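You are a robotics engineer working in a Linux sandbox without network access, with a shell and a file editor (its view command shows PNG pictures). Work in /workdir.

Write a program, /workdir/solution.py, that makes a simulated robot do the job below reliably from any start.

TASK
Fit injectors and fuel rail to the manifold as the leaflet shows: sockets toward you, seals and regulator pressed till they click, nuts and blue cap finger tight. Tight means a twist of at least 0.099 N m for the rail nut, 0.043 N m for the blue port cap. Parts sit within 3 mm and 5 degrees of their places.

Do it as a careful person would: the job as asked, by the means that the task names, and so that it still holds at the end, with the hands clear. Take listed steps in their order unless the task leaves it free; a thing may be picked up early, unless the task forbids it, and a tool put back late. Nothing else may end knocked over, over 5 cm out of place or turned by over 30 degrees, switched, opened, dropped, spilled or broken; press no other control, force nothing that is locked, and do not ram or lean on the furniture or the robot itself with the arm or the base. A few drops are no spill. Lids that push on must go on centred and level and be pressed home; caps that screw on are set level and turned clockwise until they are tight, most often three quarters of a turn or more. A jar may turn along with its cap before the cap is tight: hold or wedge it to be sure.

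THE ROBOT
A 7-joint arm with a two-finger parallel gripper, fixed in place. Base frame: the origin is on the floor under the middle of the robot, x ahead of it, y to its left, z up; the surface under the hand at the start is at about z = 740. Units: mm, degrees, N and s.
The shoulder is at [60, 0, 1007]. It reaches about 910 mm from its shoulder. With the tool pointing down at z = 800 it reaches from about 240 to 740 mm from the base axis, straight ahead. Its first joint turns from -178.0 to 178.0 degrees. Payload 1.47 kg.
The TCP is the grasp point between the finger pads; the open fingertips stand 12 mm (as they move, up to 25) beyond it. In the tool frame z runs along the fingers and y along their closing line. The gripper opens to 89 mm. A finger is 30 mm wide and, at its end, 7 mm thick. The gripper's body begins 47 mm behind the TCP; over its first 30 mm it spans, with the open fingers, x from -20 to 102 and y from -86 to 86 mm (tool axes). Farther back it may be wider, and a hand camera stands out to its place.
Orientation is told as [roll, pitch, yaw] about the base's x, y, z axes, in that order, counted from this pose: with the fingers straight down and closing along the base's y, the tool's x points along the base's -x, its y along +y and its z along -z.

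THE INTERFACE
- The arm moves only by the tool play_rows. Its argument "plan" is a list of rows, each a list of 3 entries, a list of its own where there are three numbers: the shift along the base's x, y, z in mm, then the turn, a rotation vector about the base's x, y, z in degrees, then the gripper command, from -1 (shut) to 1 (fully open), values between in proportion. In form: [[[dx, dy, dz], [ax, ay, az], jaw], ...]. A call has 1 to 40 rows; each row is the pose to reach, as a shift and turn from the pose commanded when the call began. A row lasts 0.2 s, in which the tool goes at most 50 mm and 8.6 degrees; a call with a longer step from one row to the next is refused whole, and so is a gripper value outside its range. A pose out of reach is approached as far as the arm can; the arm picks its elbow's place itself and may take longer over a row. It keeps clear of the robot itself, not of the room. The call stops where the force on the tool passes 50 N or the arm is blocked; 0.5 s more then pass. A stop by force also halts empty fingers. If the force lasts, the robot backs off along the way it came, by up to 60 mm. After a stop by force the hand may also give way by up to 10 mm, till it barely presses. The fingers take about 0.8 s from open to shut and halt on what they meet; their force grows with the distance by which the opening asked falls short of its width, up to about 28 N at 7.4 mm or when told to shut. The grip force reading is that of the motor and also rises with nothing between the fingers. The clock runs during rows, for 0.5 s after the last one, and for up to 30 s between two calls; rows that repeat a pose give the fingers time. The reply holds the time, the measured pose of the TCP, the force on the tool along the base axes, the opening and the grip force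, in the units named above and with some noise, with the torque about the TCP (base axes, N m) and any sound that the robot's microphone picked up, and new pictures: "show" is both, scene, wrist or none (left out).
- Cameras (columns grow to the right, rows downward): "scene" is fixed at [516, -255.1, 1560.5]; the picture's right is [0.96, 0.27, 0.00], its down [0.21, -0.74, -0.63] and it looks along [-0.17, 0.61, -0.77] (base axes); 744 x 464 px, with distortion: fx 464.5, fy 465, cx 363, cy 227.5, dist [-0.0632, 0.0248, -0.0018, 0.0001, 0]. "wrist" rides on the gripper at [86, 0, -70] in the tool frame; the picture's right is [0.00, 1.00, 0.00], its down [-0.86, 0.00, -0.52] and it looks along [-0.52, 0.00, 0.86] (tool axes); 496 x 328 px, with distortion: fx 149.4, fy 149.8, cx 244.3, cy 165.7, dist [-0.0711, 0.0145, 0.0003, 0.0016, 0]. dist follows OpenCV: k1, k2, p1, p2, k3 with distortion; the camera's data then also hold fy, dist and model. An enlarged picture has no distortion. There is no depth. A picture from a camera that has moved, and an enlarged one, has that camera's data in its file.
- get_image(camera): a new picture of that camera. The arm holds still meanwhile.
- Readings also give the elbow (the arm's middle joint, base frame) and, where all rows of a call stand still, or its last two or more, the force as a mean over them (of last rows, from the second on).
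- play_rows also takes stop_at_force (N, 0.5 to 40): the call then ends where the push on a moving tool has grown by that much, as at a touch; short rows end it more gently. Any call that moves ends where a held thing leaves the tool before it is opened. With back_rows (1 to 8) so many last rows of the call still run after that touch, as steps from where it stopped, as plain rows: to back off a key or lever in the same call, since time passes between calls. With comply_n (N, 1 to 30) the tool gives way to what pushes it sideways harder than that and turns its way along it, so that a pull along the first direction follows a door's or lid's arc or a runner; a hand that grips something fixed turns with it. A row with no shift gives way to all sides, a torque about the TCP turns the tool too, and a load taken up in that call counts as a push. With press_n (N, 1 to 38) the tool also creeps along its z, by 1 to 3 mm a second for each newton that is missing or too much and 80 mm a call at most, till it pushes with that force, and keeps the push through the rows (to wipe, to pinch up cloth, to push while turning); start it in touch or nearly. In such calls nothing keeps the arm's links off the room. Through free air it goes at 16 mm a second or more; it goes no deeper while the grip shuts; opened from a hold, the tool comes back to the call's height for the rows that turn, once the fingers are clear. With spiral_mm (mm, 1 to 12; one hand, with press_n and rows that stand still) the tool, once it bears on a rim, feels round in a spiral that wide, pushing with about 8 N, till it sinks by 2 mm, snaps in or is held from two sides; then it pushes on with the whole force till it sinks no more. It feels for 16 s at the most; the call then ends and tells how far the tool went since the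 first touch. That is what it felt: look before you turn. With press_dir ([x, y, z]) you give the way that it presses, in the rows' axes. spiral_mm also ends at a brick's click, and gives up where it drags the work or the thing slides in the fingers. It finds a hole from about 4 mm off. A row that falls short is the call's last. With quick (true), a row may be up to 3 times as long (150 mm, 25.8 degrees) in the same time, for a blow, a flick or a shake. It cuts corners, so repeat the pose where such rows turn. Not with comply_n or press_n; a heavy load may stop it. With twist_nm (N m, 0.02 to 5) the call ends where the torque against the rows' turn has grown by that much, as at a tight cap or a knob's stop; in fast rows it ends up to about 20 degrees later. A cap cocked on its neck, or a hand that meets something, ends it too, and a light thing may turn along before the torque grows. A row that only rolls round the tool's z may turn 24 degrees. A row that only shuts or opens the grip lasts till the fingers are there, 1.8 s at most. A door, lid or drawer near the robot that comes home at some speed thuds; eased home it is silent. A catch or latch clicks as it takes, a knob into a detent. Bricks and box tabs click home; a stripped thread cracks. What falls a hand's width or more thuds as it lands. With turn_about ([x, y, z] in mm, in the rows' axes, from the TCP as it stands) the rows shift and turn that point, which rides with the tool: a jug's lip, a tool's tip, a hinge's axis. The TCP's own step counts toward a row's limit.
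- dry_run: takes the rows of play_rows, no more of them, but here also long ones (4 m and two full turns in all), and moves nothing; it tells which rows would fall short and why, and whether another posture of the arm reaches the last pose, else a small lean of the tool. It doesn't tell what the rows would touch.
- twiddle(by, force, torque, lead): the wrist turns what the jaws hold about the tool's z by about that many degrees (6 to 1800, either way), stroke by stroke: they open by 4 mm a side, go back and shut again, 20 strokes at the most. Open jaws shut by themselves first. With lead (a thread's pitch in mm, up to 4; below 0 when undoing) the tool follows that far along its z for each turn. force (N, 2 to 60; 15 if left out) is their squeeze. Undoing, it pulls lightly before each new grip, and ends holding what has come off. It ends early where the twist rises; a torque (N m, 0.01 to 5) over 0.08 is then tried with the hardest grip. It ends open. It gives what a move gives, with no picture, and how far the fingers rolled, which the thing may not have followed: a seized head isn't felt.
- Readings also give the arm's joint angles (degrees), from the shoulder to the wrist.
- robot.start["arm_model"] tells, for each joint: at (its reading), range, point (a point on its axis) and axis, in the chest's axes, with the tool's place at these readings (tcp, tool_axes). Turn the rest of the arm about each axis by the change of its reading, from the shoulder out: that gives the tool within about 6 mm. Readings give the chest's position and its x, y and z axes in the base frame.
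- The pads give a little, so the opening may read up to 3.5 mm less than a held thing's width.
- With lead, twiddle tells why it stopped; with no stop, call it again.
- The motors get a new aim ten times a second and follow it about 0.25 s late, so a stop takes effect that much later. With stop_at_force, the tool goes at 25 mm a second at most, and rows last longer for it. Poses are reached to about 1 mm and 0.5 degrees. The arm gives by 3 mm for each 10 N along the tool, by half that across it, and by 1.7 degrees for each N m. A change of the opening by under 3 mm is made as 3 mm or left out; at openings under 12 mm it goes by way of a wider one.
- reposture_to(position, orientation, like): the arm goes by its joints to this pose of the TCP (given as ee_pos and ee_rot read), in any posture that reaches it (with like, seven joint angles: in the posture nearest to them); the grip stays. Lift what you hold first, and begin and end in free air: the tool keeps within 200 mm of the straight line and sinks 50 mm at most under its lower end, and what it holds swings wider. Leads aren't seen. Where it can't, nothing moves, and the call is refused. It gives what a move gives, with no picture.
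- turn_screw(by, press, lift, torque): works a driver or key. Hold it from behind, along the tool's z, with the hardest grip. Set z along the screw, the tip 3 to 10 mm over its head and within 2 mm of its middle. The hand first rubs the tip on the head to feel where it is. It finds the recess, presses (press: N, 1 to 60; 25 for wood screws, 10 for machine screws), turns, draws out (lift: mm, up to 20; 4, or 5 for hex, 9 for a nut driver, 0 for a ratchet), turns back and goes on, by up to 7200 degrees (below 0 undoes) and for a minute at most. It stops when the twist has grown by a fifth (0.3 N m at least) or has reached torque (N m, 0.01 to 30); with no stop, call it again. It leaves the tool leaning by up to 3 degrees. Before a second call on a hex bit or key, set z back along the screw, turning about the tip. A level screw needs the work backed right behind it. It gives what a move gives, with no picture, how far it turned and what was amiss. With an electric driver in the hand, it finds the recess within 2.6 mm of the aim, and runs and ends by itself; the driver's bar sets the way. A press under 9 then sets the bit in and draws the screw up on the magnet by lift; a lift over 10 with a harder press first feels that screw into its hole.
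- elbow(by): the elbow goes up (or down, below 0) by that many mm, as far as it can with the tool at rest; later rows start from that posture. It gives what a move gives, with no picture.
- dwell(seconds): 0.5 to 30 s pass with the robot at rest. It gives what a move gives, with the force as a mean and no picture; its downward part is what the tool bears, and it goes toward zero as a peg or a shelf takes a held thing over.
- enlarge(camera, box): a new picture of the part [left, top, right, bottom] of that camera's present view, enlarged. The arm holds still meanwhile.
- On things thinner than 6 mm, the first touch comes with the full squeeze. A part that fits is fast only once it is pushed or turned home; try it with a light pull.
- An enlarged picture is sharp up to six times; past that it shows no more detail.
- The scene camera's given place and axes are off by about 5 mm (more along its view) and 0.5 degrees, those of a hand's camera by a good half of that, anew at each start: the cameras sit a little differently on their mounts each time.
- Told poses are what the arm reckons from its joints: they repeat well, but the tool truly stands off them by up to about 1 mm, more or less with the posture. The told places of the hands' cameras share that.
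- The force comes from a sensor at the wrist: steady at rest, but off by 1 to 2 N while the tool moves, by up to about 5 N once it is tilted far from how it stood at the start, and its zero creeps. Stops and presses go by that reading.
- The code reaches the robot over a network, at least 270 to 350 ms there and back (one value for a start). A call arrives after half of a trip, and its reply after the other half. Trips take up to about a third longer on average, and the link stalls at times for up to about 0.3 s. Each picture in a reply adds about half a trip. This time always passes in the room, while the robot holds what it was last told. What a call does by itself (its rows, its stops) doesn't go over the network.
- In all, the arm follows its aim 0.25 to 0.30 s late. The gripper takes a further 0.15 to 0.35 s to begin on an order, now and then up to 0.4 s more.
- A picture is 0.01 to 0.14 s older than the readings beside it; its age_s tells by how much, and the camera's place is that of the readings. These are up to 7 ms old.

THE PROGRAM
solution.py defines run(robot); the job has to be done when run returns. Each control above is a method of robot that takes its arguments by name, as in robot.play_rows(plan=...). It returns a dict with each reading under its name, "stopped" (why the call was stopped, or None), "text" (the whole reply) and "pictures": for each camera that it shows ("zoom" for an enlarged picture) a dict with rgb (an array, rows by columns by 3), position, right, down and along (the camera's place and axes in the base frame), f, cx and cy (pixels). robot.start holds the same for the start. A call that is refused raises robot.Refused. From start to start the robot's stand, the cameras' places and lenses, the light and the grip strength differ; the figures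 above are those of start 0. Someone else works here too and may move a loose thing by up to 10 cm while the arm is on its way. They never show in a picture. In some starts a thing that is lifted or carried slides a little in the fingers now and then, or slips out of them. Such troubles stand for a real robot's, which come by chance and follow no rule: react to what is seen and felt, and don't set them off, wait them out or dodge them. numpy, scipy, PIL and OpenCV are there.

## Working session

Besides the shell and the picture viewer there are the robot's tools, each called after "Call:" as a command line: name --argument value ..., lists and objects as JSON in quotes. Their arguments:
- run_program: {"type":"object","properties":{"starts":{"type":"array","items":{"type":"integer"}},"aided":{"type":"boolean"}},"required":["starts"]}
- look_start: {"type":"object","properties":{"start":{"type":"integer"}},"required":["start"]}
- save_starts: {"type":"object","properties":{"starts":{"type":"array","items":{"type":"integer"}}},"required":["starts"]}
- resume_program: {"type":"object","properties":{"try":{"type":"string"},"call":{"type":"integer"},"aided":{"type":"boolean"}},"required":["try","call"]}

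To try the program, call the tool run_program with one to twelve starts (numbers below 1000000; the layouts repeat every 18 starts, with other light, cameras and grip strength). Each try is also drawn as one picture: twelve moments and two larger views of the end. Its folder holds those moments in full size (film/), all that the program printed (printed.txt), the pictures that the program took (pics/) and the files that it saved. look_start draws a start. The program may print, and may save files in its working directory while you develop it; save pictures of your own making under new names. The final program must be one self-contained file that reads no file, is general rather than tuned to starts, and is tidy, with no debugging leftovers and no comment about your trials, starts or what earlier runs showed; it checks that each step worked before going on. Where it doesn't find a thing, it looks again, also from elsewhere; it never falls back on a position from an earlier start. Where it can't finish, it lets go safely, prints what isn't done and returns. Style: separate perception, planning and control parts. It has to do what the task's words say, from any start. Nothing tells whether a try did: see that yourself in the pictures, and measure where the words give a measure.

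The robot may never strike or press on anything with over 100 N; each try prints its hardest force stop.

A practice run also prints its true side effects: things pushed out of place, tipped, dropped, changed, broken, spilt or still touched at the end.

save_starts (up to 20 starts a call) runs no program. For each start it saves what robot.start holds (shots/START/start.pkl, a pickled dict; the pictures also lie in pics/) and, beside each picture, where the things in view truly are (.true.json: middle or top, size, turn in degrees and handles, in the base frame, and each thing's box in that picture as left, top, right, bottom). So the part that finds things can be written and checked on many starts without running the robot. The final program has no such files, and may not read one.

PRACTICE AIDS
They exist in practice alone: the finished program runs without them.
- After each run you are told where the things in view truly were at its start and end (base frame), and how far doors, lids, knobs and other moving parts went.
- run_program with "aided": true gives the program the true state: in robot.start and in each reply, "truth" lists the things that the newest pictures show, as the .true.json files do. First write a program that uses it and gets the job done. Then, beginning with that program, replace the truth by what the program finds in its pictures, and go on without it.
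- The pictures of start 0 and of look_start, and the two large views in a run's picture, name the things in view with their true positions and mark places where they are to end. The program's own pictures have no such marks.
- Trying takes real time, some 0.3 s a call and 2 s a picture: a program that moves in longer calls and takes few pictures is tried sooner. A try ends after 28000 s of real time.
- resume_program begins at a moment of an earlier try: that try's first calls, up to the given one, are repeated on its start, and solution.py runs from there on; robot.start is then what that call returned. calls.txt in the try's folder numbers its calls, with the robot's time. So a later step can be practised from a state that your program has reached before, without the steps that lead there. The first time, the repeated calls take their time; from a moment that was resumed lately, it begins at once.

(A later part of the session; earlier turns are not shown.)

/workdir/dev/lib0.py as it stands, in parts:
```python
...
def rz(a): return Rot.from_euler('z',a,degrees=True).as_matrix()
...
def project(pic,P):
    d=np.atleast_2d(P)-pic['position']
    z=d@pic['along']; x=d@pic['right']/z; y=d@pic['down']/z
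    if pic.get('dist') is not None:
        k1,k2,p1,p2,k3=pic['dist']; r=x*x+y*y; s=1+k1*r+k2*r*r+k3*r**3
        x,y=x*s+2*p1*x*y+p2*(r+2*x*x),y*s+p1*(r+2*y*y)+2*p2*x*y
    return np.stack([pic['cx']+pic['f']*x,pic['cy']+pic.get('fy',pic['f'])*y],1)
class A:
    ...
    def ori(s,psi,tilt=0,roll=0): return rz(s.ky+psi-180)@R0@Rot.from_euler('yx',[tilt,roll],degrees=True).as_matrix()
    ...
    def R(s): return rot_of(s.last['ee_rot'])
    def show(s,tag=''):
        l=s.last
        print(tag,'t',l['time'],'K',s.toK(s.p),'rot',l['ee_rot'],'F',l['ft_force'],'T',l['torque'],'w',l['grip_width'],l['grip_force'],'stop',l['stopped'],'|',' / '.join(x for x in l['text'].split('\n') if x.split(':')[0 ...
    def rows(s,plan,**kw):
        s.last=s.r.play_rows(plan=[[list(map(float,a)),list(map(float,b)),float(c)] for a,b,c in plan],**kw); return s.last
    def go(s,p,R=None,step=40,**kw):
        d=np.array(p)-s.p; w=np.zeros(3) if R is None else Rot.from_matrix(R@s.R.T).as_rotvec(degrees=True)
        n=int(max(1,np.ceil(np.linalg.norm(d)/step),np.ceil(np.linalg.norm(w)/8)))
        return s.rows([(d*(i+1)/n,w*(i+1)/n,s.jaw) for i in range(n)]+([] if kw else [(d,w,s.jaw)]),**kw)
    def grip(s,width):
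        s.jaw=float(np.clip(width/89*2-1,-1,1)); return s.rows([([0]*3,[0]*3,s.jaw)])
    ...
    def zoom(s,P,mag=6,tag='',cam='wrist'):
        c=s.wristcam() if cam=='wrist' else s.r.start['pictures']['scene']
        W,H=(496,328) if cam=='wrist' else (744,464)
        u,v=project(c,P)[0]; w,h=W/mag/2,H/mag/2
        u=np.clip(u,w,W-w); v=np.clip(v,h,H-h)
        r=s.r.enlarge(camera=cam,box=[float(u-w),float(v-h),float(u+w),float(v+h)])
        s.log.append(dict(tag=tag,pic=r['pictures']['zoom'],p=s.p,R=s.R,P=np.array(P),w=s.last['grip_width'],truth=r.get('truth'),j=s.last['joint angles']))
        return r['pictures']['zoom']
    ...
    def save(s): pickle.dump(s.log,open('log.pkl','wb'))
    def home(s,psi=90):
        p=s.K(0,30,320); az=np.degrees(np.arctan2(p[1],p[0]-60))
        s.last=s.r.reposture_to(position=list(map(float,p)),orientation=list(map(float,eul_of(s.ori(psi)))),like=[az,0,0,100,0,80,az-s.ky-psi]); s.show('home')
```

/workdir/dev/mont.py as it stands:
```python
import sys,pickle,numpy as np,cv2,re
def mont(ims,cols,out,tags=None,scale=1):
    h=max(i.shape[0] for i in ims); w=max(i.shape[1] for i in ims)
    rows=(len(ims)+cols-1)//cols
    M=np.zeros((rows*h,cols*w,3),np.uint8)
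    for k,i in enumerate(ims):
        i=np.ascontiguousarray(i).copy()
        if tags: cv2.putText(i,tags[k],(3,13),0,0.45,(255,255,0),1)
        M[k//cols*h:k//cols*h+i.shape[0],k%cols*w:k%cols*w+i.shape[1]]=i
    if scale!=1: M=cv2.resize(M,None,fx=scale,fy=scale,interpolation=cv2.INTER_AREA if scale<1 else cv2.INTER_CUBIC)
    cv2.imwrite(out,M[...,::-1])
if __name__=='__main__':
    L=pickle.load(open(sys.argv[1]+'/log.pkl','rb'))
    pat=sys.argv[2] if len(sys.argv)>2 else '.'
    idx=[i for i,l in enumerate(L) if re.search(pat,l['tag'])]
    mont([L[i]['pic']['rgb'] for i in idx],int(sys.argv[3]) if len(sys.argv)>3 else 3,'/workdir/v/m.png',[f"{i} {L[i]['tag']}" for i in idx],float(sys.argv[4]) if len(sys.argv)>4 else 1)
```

View /workdir/v/m.png

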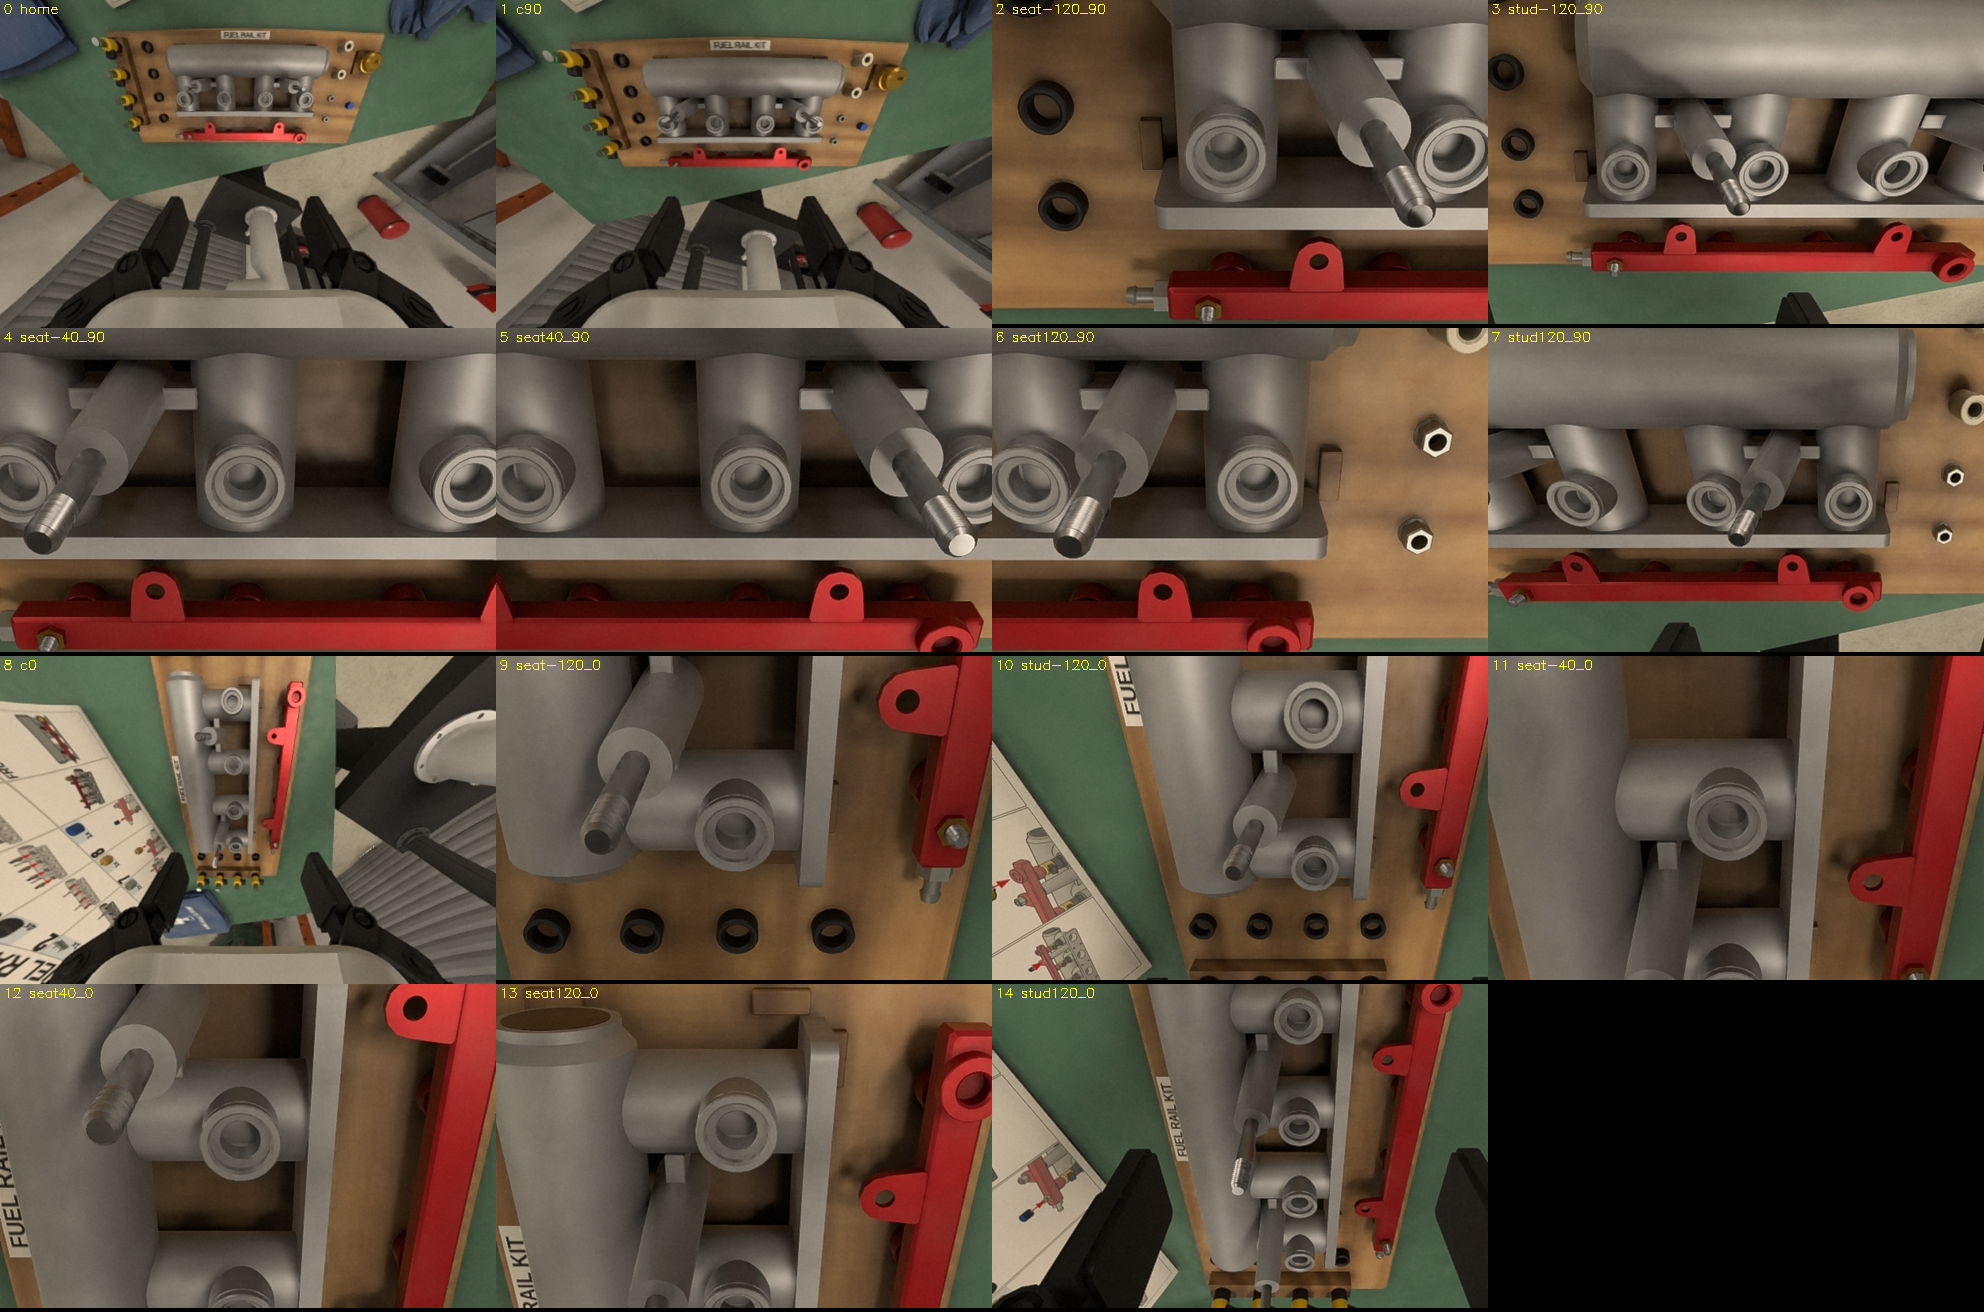

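```bash
cd /workdir; cat > dev/tools.py <<'E'
import sys; sys.path.insert(0,'/workdir/dev')
from lib0 import *
from mont import mont
from scipy.optimize import least_squares
from scipy.ndimage import map_coordinates, gaussian_filter
class Kit:
    def __init__(s,x,y,yaw): s.o=np.array([x,y,754.]); s.R=rz(yaw)
    def K(s,P): return s.o+np.asarray(P,float)@s.R.T
    def toK(s,P): return (np.asarray(P,float)-s.o)@s.R
def ray(pic,u,v):
    d=pic['along']+pic['right']*(u-pic['cx'])/pic['f']+pic['down']*(v-pic['cy'])/pic.get('fy',pic['f']); return pic['position'],d/np.linalg.norm(d)
def tri(rays):
    A=np.zeros((3,3));b=np.zeros(3)
    for o,d in rays: M=np.eye(3)-np.outer(d,d);A+=M;b+=M@o
    X=np.linalg.solve(A,b); return X,[np.linalg.norm(np.cross(X-o,d)) for o,d in rays]
def rect(pic,kit,o,ex,ey,half,res=0.1,grid=5):
    hx,hy=(half,half) if np.isscalar(half) else half
    a=np.arange(-hx,hx,res); b=np.arange(hy,-hy,-res); X,Y=np.meshgrid(a,b)
    P=np.array(o)+X.reshape(-1,1)*np.array(ex)+Y.reshape(-1,1)*np.array(ey)
    uv=project(pic,kit.K(P)).astype(np.float32).reshape(*X.shape,2)
    im=cv2.remap(pic['rgb'],uv[...,0],uv[...,1],cv2.INTER_CUBIC)
    if grid:
        ov=im.copy()
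        ox,oy=np.dot(o,ex),np.dot(o,ey)
        for g in np.arange(np.ceil((ox-hx)/grid)*grid,ox+hx,grid):
            c=int(round((g-ox+hx)/res)); cv2.line(ov,(c,0),(c,im.shape[0]),(0,255,255),1)
            if g%(2*grid)==0: cv2.putText(im,'%d'%g,(c+1,im.shape[0]-3),0,0.35,(0,255,0)); cv2.putText(ov,'%d'%g,(c+1,im.shape[0]-3),0,0.35,(0,255,0))
        for g in np.arange(np.ceil((oy-hy)/grid)*grid,oy+hy,grid):
            c=int(round((oy+hy-g)/res)); cv2.line(ov,(0,c),(im.shape[1],c),(0,255,255),1)
            if g%(2*grid)==0: cv2.putText(im,'%d'%g,(1,c-1),0,0.35,(0,255,0)); cv2.putText(ov,'%d'%g,(1,c-1),0,0.35,(0,255,0))
        im=cv2.addWeighted(im,0.75,ov,0.25,0)
    return im
def load(run): return pickle.load(open(f'/workdir/runs/{run}/log.pkl','rb'))
E
cat > an.py <<'E'
from dev.tools import *
L=load('004_start0'); k=Kit(342,233,-61)
print({a:b for a,b in L[2]['pic'].items() if a!='rgb'})
def T(*obs):
    X,e=tri([ray(L[i]['pic'],u%496,v%328) for i,u,v in obs]); print(k.toK(X),np.round(e,2))
T((2,1225,154),(3,1626,176),(9,735,832),(10,1315,868))
T((4,245,487),(3,1765,174),(11,1728,820),(10,1314,715))
T((5,751,486),(12,239,1140),(7,1714,501))
T((6,1257,487),(13,736,1133),(7,1849,504))
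print('studs')
T((2,1419,213),(4,38,542),(9,597,842))
T((5,962,544),(6,1069,546),(12,99,1132))
print('ears')
T((2,1319,261),(4,155,592),(9,907,701))
T((5,839,592),(6,1162,592),(12,415,1008),(13,885,1198))
print('port top');T((2,1207,315),(4,47,644),(9,958,835))
print('socket');T((7,1858,597),(13,976,1074),(3,1955,268))
E
python3 an.py
```

```text
{'position': array([ 424.7,  416.3, 1013.3]), 'right': array([ 0.48, -0.88, -0.  ]), 'down': array([-0.75, -0.42,  0.52]), 'along': array([-0.45, -0.25, -0.86]), 'f': 579.3, 'cx': 248.1, 'cy': 236.5, 'age_s': 0.126}
[-125.38   77.58   63.87] [1.01 1.46 0.75 0.27]
[-41.46  77.34  64.32] [0.85 0.44 0.75 0.44]
[42.2  77.33 62.65] [1.   0.32 0.76]
[125.58  77.19  65.13] [0.49 0.52 0.12]
studs
[-84.09 103.89 155.77] [0.47 0.3  0.22]
[ 83.67 103.09 156.02] [0.29 0.14 0.33]
ears
[-84.14  13.63  36.9 ] [0.41 0.59 0.35]
[83.29 12.4  36.13] [0.19 0.46 0.15 0.53]
port top
[-136.67  -13.32   42.2 ] [0.2  0.59 0.41]
socket
[137.57 -15.32  38.81] [2.4  2.   0.64]
```

```bash
cd /workdir; cat > dev/e2.py <<'E'
def run(robot):
    a=A(robot); a.home()
    a.go(a.K(207,100,150),a.ori(0)); a.show('a')
    Z=[0,0,0]
    for i in range(3): a.rows([(Z,Z,1)]); a.show('still')
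    for d in ([.3,0,0],[.3,0,0],[.3,0,0],[-.3,0,0],[-.3,0,0],[0,0,-.3],[0,0,-.3],[0,0,-10],[0,0,10],[0,10,0],[0,-10,0]):
        p=a.p; a.rows([(d,Z,1)]); print(d,a.p-p,a.last['ee_rot'],a.last['time'])
        p=a.p; a.last=robot.dwell(seconds=1); print('   dwell',a.p-p,a.last['ee_rot'])
    for w in ([.2,0,0],[.2,0,0],[-.2,0,0],[0,0,.2],[0,0,.2],[0,0,-.2]):
        p=a.p; a.rows([(Z,w,1)]); print('rot',w,a.p-p,a.last['ee_rot'],a.last['time'])
    a.go(a.K(207,60,70),a.ori(0));
    a.zoom(a.K(207,28.7,8),6,'nut');a.zoom(a.K(207,78.7,8),6,'nut');a.zoom(a.K(258,63,8),6,'cap');a.zoom(a.K(205,128.7,15),5,'spacer');a.zoom(a.K(262,153.5,25),3,'reg')
    a.go(a.K(180,60,120),a.ori(0));
    a.go(a.K(240,0,90),a.ori(90));
    a.zoom(a.K(207,28.7,8),6,'nut');a.zoom(a.K(207,78.7,8),6,'nut');a.zoom(a.K(258,63,8),6,'cap');a.zoom(a.K(205,128.7,15),5,'spacer');a.zoom(a.K(262,153.5,25),3,'reg')
    a.zoom(a.K(137,-13,35),4,'socket')
    # finger lengths
    a.go(a.K(230,-5,60),a.ori(0))
    for w in (89,60,45,35,30,22,18,13,0):
        a.grip(w); 
        a.zoom(a.p+a.R@[0,0,15],2.5 if w>30 else 5,f'fing{w}')
        a.go(a.K(230,-5,30))
        a.rows([([0,0,-i*1.0],Z,a.jaw) for i in range(1,25)],stop_at_force=4); a.show(f'touch{w}')
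        a.last=robot.dwell(seconds=.5); a.show('  dwell')
        a.go(a.K(230,-5,45))
    a.grip(89)
    a.go(a.K(200,-13,220));a.go(a.K(-130,-13,220),a.ori(90)); a.go(a.K(-136,-13,100),a.ori(180));
    a.zoom(a.K(-136.5,-13,35),6,'port')
    a.zoom(a.K(-207.5,29.5,10),6,'seal')
    a.zoom(a.K(-264.5,29.5,45),3,'inj')
    a.go(a.K(-264.5,29.5,130),a.ori(180))
    a.zoom(a.K(-207.5,29.5,10),6,'seal')
    a.zoom(a.K(-264.5,29.5,45),4,'inj')
    a.go(a.K(-264.5,29.5,130),a.ori(90))
    a.zoom(a.K(-207.5,29.5,10),6,'seal')
    a.zoom(a.K(-264.5,29.5,45),4,'inj')
    a.zoom(a.K(-136.5,-13,35),6,'port')
    a.go(a.K(-180,-13,120),a.ori(0))
    a.zoom(a.K(-264.5,29.5,45),4,'inj')
    a.zoom(a.K(-136.5,-13,35),6,'port')
    a.save()
E
cat dev/lib0.py dev/e2.py > solution.py
```

```text
(no output)
```

Call:
run_program --starts '[0]' --aided true

```text
start 0: the program ran to its end; ended at 172 s after 119 calls; force stops 0; side effects: none; picture: runs/005_start0/film.png
truly, at the start (base frame, mm): yellow injector middle [233.0, 475.0, 790.0], turned -61.0 degrees; yellow injector middle [277.0, 499.0, 790.0], turned -61.0 degrees; yellow injector middle [321.0, 524.0, 790.0], turned -61.0 degrees; yellow injector middle [365.0, 548.0, 790.0], turned -61.0 degrees; rail spacer middle [553.0, 116.0, 769.0], turned -61.0 degrees; rail spacer middle [597.0, 140.0, 769.0], turned -61.0 degrees; red fuel rail middle [342.0, 233.0, 777.0], turned -61.0 degrees; black injector seal middle [267.0, 429.0, 760.0], turned -61.0 degrees; black injector seal middle [311.0, 453.0, 760.0], turned -61.0 degrees; black injector seal middle [354.0, 477.0, 760.0], turned -61.0 degrees; black injector seal middle [398.0, 501.0, 760.0], turned -61.0 degrees; rail nut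 middle [467.0, 66.0, 759.0], turned -61.0 degrees; rail nut middle [511.0, 90.0, 759.0], turned -61.0 degrees; pressure regulator middle [603.0, 78.0, 780.0], turned -61.0 degrees; blue port cap middle [522.0, 38.0, 761.0], turned -61.0 degrees
truly, at the end (base frame, mm): yellow injector middle [233.0, 475.0, 790.0], turned -61.0 degrees; yellow injector middle [277.0, 499.0, 790.0], turned -61.0 degrees; yellow injector middle [321.0, 524.0, 790.0], turned -61.0 degrees; yellow injector middle [365.0, 548.0, 790.0], turned -61.0 degrees; rail spacer middle [553.0, 116.0, 769.0], turned -61.0 degrees; rail spacer middle [597.0, 140.0, 769.0], turned -61.0 degrees; red fuel rail middle [342.0, 233.0, 777.0], turned -61.0 degrees; black injector seal middle [267.0, 429.0, 760.0], turned -61.0 degrees; black injector seal middle [311.0, 453.0, 760.0], turned -61.0 degrees; black injector seal middle [354.0, 477.0, 760.0], turned -61.0 degrees; black injector seal middle [398.0, 501.0, 760.0], turned -61.0 degrees; rail nut middle [467.0, 66.0, 759.0], turned -61.0 degrees; rail nut middle [511.0, 90.0, 759.0], turned -61.0 degrees; pressure regulator middle [603.0, 78.0, 780.0], turned -61.0 degrees; blue port cap middle [522.0, 38.0, 761.0], turned -61.0 degrees; fuel rail kit board middle [415.0, 274.0, 756.0], turned -61.0 degrees
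tool got
  dwell t 119.9 K [230.62  -4.12  25.2 ] rot [0.3, -0.1, 119.2] F [-0.1, 0.2, 0.3] T [-0.05, 0.01, -0.01] w 22.0 0.2 stop None | mean force: [-0.19, 0.31, 0.36] / joint angles: [15.5, 6.9, -10.8, 145.1, 2.6, 28.4, 63.2]
touch18 t 126.7 K [229.91  -4.99  25.  ] rot [0.3, -0.1, 119.2] F [-0.1, 0.3, 0.5] T [-0.09, -0.02, -0.01] w 18.1 0.0 stop stopped in row 7: the force on the tool changed by as much as was asked; the commanded pose now lies on the row's line, as far along as the tool got | joint angles: [15.4, 6.8, -10.8, 145.3, 2.5, 28.3, 63.3] / joints allow a turn about the tool's z of: [110.0, -240.0] / stopped in row 7: the force on the tool changed by as much as was asked; the commanded pose now lies on the row's line, as far along as the tool got
  dwell t 128.0 K [229.91  -4.99  25.  ] rot [0.3, -0.1, 119.2] F [-0.1, 0.5, 0.4] T [-0.09, -0.02, 0.0] w 18.1 0.0 stop None | mean force: [-0.14, 0.5, 0.33] / joint angles: [15.4, 6.8, -10.7, 145.3, 2.5, 28.3, 63.3]
touch13 t 135.4 K [230.2   -4.46  24.8 ] rot [0.3, 0.0, 119.2] F [-0.2, 0.2, 0.6] T [-0.07, 0.0, 0.0] w 12.7 0.0 stop stopped in row 8: the force on the tool changed by as much as was asked; the commanded pose now lies on the row's line, as far along as the tool got | joint angles: [15.3, 6.8, -10.7, 145.2, 2.5, 28.4, 63.3] / joints allow a turn about the tool's z of: [110.0, -240.0] / stopped in row 8: the force on the tool changed by as much as was asked; the commanded pose now lies on the row's line, as far along as the tool got
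  dwell t 136.7 K [230.25  -4.37  24.8 ] rot [0.3, -0.1, 119.2] F [0.2, 0.4, 0.5] T [-0.08, 0.04, 0.0] w 12.7 0.1 stop None | mean force: [0.0, 0.37, 0.42] / joint angles: [15.3, 6.9, -10.7, 145.2, 2.5, 28.4, 63.3]
touch0 t 143.7 K [229.51  -4.88  24.  ] rot [0.3, 0.0, 119.2] F [-0.2, 0.5, 0.4] T [-0.1, -0.02, -0.01] w 0.0 23.2 stop stopped in row 8: the force on the tool changed by as much as was asked; the commanded pose now lies on the row's line, as far along as the tool got | joint angles: [15.3, 6.9, -10.6, 145.4, 2.5, 28.2, 63.3] / joints allow a turn about the tool's z of: [110.0, -240.0] / stopped in row 8: the force on the tool changed by as much as was asked; the commanded pose now lies on the row's line, as far along as the tool got
  dwell t 145.1 K [229.56  -4.79  24.  ] rot [0.3, -0.1, 119.2] F [0.0, 0.8, 0.1] T [-0.12, -0.01, 0.0] w 0.0 23.1 stop None | mean force: [0.04, 0.59, 0.15] / joint angles: [15.3, 6.9, -10.6, 145.4, 2.6, 28.2, 63.3]
```

```bash
cd /workdir; cut -c1-150 runs/005_start0/printed.txt | grep -v '  dwell t'; python3 dev/mont.py runs/005_start0 'nut|cap|spac|reg|socket|fing(89|22|0)' 4
```

```text
home t 3.0 K [ -0.15  30.04 320.2 ] rot [-0.2, -0.1, -151.1] F [0.0, 0.0, 0.2] T [-0.02, 0.0, -0.01] w 88.8 0.1 stop None | joint angles: [40.3, -16.1
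a t 6.6 K [207.29 100.05 149.9 ] rot [0.1, 0.1, 119.0] F [-0.1, 0.1, 0.1] T [-0.03, -0.02, -0.01] w 88.8 0.1 stop None | joint angles: [22.1, 6.2, -10
still t 7.7 K [207.52 100.04 149.5 ] rot [0.1, 0.1, 119.0] F [-0.1, 0.0, 0.1] T [-0.01, -0.01, -0.01] w 88.8 0.0 stop None | mean force: [-0.2, 0.24, 
still t 8.7 K [207.52 100.04 149.5 ] rot [0.1, 0.1, 119.0] F [-0.1, 0.2, 0.2] T [-0.05, -0.01, -0.01] w 88.8 0.1 stop None | mean force: [-0.16, 0.21,
still t 9.8 K [207.52 100.04 149.5 ] rot [0.1, 0.1, 119.0] F [-0.1, 0.2, 0.1] T [-0.04, -0.02, -0.01] w 88.8 0.0 stop None | mean force: [-0.14, 0.21,
[0.3, 0, 0] [0. 0. 0.] [0.1, 0.1, 119.0] 11.0
   dwell [0. 0. 0.] [0.1, 0.1, 119.0]
[0.3, 0, 0] [0. 0. 0.] [0.1, 0.1, 119.0] 13.9
   dwell [0. 0. 0.] [0.1, 0.1, 119.0]
[0.3, 0, 0] [0.8 0.3 0. ] [0.1, 0.1, 119.0] 16.9
   dwell [0.  0.  0.1] [0.1, 0.1, 119.0]
[-0.3, 0, 0] [0. 0. 0.] [0.1, 0.1, 119.0] 19.9
   dwell [0. 0. 0.] [0.1, 0.1, 119.0]
[-0.3, 0, 0] [-1.  -0.3 -0.2] [0.1, 0.1, 119.0] 23.0
   dwell [0.1 0.  0. ] [0.1, 0.1, 119.0]
[0, 0, -0.3] [0. 0. 0.] [0.1, 0.1, 119.0] 25.9
   dwell [0. 0. 0.] [0.1, 0.1, 119.0]
[0, 0, -0.3] [0. 0. 0.] [0.1, 0.1, 119.0] 28.9
   dwell [0. 0. 0.] [0.1, 0.1, 119.0]
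[0, 0, -10] [  0.4   0.  -10.7] [0.1, 0.1, 119.1] 31.9
   dwell [-0.2  0.   0.3] [0.1, 0.1, 119.0]
[0, 0, 10] [-0.4 -0.1 10.5] [0.1, 0.1, 119.0] 34.8
   dwell [ 0.5  0.1 -0.2] [0.1, 0.1, 119.0]
[0, 10, 0] [-0.2  9.9  0. ] [0.1, 0.1, 119.1] 37.8
   dwell [ 0.1 -0.1  0. ] [0.1, 0.1, 119.0]
[0, -10, 0] [-0.1 -9.1  0. ] [0.1, 0.0, 119.0] 40.7
   dwell [0.1 0.  0. ] [0.1, 0.1, 119.0]
rot [0.2, 0, 0] [0. 0. 0.] [0.1, 0.1, 119.0] 43.6
rot [0.2, 0, 0] [ 0.  -0.2  0. ] [0.0, -0.4, 119.1] 44.8
rot [-0.2, 0, 0] [ 0.1 -0.3 -0.1] [0.1, 0.1, 119.0] 45.9
rot [0, 0, 0.2] [ 0.1 -0.2 -0.1] [0.1, 0.1, 119.0] 47.0
rot [0, 0, 0.2] [0. 0. 0.] [0.1, 0.1, 119.6] 48.1
rot [0, 0, -0.2] [0. 0. 0.] [0.1, 0.1, 119.5] 49.1
touch89 t 73.9 K [230.13  -5.    11.7 ] rot [-0.2, 0.0, 119.2] F [-0.1, 0.0, 1.5] T [-0.02, -0.08, -0.02] w 88.8 0.1 stop stopped in row 22: the force
touch60 t 83.5 K [230.66  -4.03  20.9 ] rot [0.2, 0.0, 119.2] F [-0.8, 0.1, 1.7] T [-0.08, -0.05, -0.02] w 60.1 0.1 stop stopped in row 13: the force 
touch45 t 92.4 K [230.25  -4.37  23.2 ] rot [0.3, -0.1, 119.2] F [-0.5, 0.3, 0.8] T [-0.06, -0.02, 0.0] w 44.8 0.1 stop stopped in row 10: the force o
touch35 t 101.1 K [229.17  -4.46  24.3 ] rot [0.3, -0.1, 119.2] F [0.1, 0.2, 0.5] T [-0.06, 0.03, 0.0] w 34.9 0.0 stop stopped in row 9: the force on 
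touch30 t 110.0 K [229.46  -4.97  24.6 ] rot [0.3, 0.0, 119.2] F [-0.3, 0.3, 0.8] T [-0.08, -0.02, -0.01] w 30.0 0.1 stop stopped in row 9: the force 
touch22 t 118.5 K [230.62  -4.12  25.2 ] rot [0.3, 0.0, 119.2] F [-0.1, 0.3, 0.3] T [-0.07, -0.01, -0.01] w 22.0 0.0 stop stopped in row 8: the force 
touch18 t 126.7 K [229.91  -4.99  25.  ] rot [0.3, -0.1, 119.2] F [-0.1, 0.3, 0.5] T [-0.09, -0.02, -0.01] w 18.1 0.0 stop stopped in row 7: the force
touch13 t 135.4 K [230.2   -4.46  24.8 ] rot [0.3, 0.0, 119.2] F [-0.2, 0.2, 0.6] T [-0.07, 0.0, 0.0] w 12.7 0.0 stop stopped in row 8: the force on t
touch0 t 143.7 K [229.51  -4.88  24.  ] rot [0.3, 0.0, 119.2] F [-0.2, 0.5, 0.4] T [-0.1, -0.02, -0.01] w 0.0 23.2 stop stopped in row 8: the force on
```

View /workdir/v/m.png

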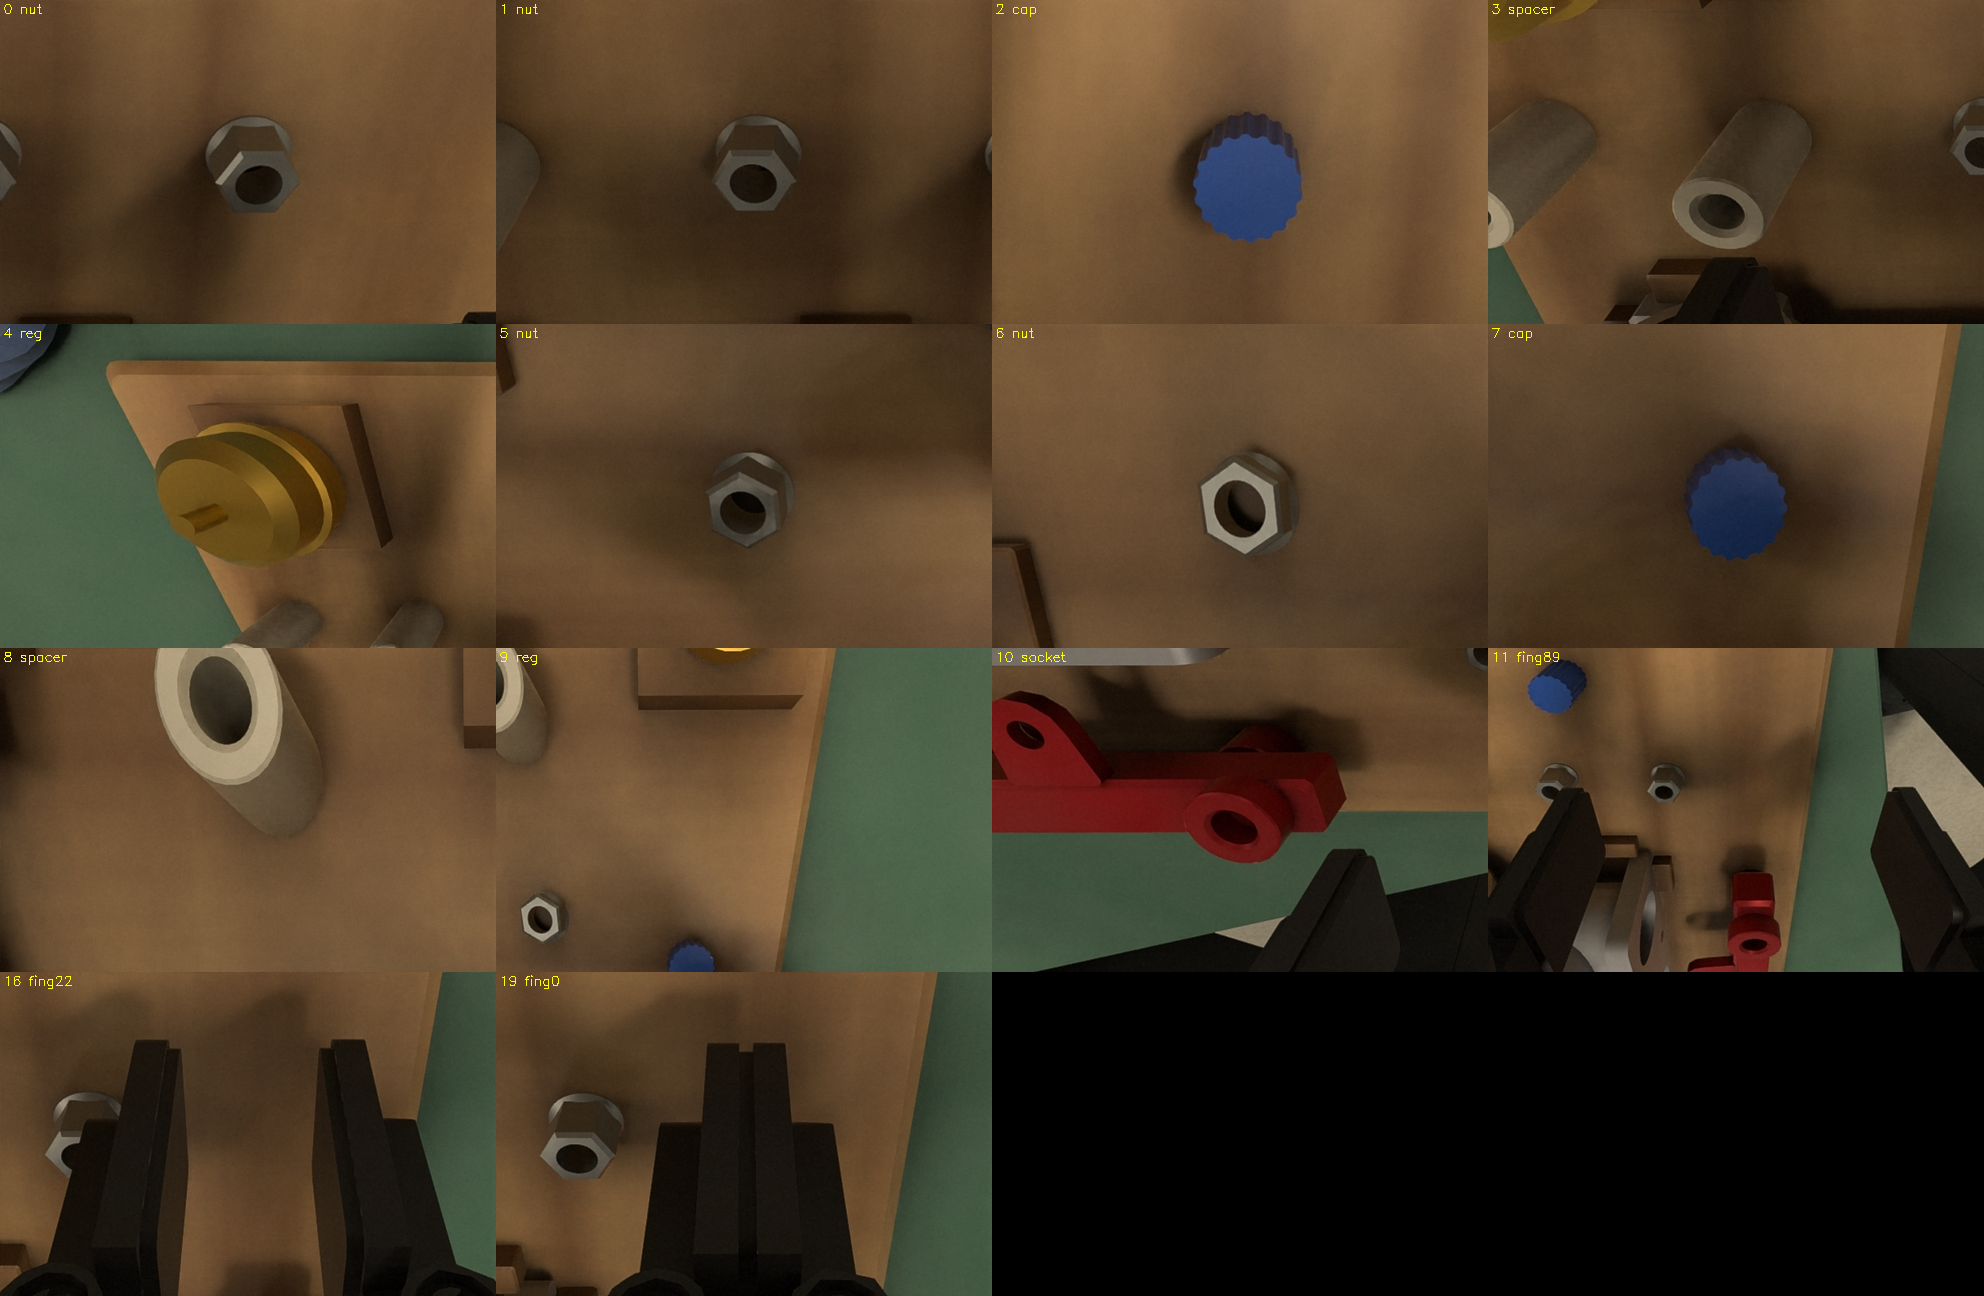

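```bash
cd /workdir; python3 dev/mont.py runs/005_start0 'port|seal|inj' 4
```

```text
(no output)
```

View /workdir/v/m.png

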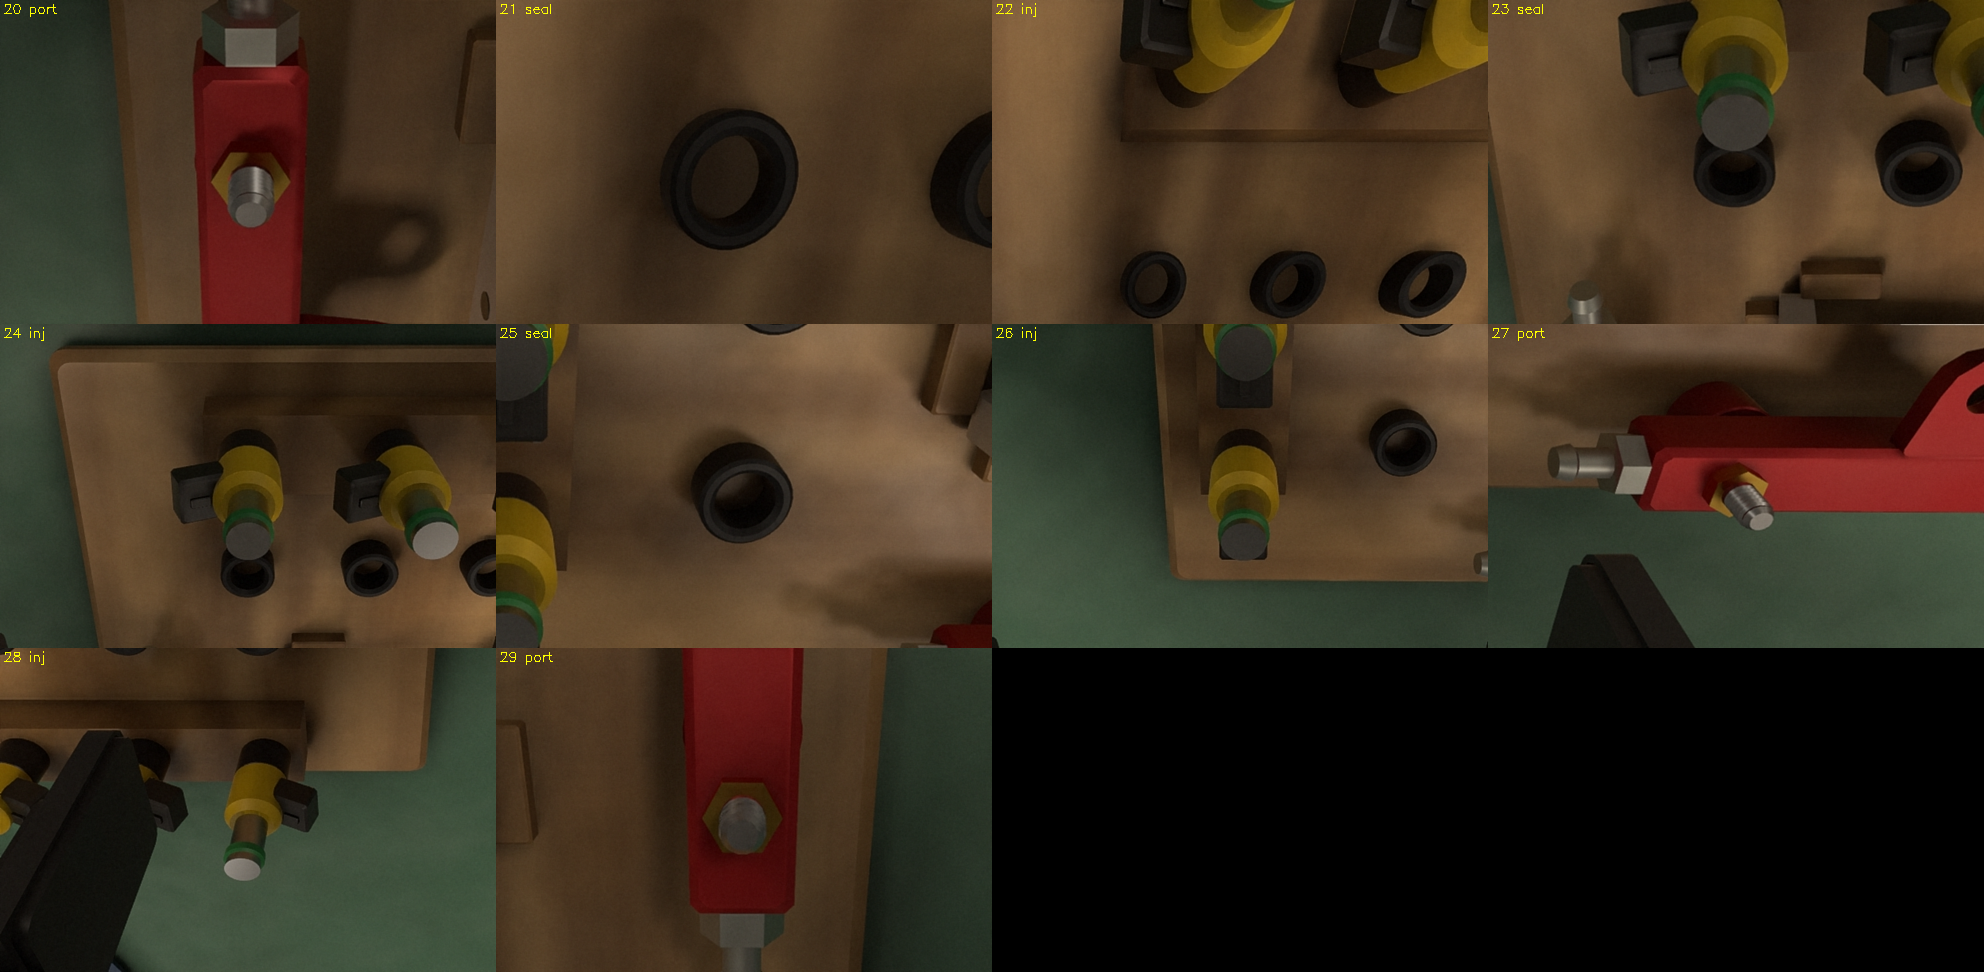

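```bash
cd /workdir; cat > an.py <<'E'
from dev.tools import *
L=load('004_start0'); k=Kit(342,233,-61)
ims=[]
for i,x in ((4,-42),(11,-42),(17,-42)):
    print(L[i]['tag'])
    ims.append(rect(L[i]['pic'],k,[x,77.3,64],[1,0,0],[0,1,0],22,0.08,grid=0))
mont(ims,3,'v/m.png')
E
python3 an.py
```

```text
seat-40_90
seat-40_0
stud-120_180
```

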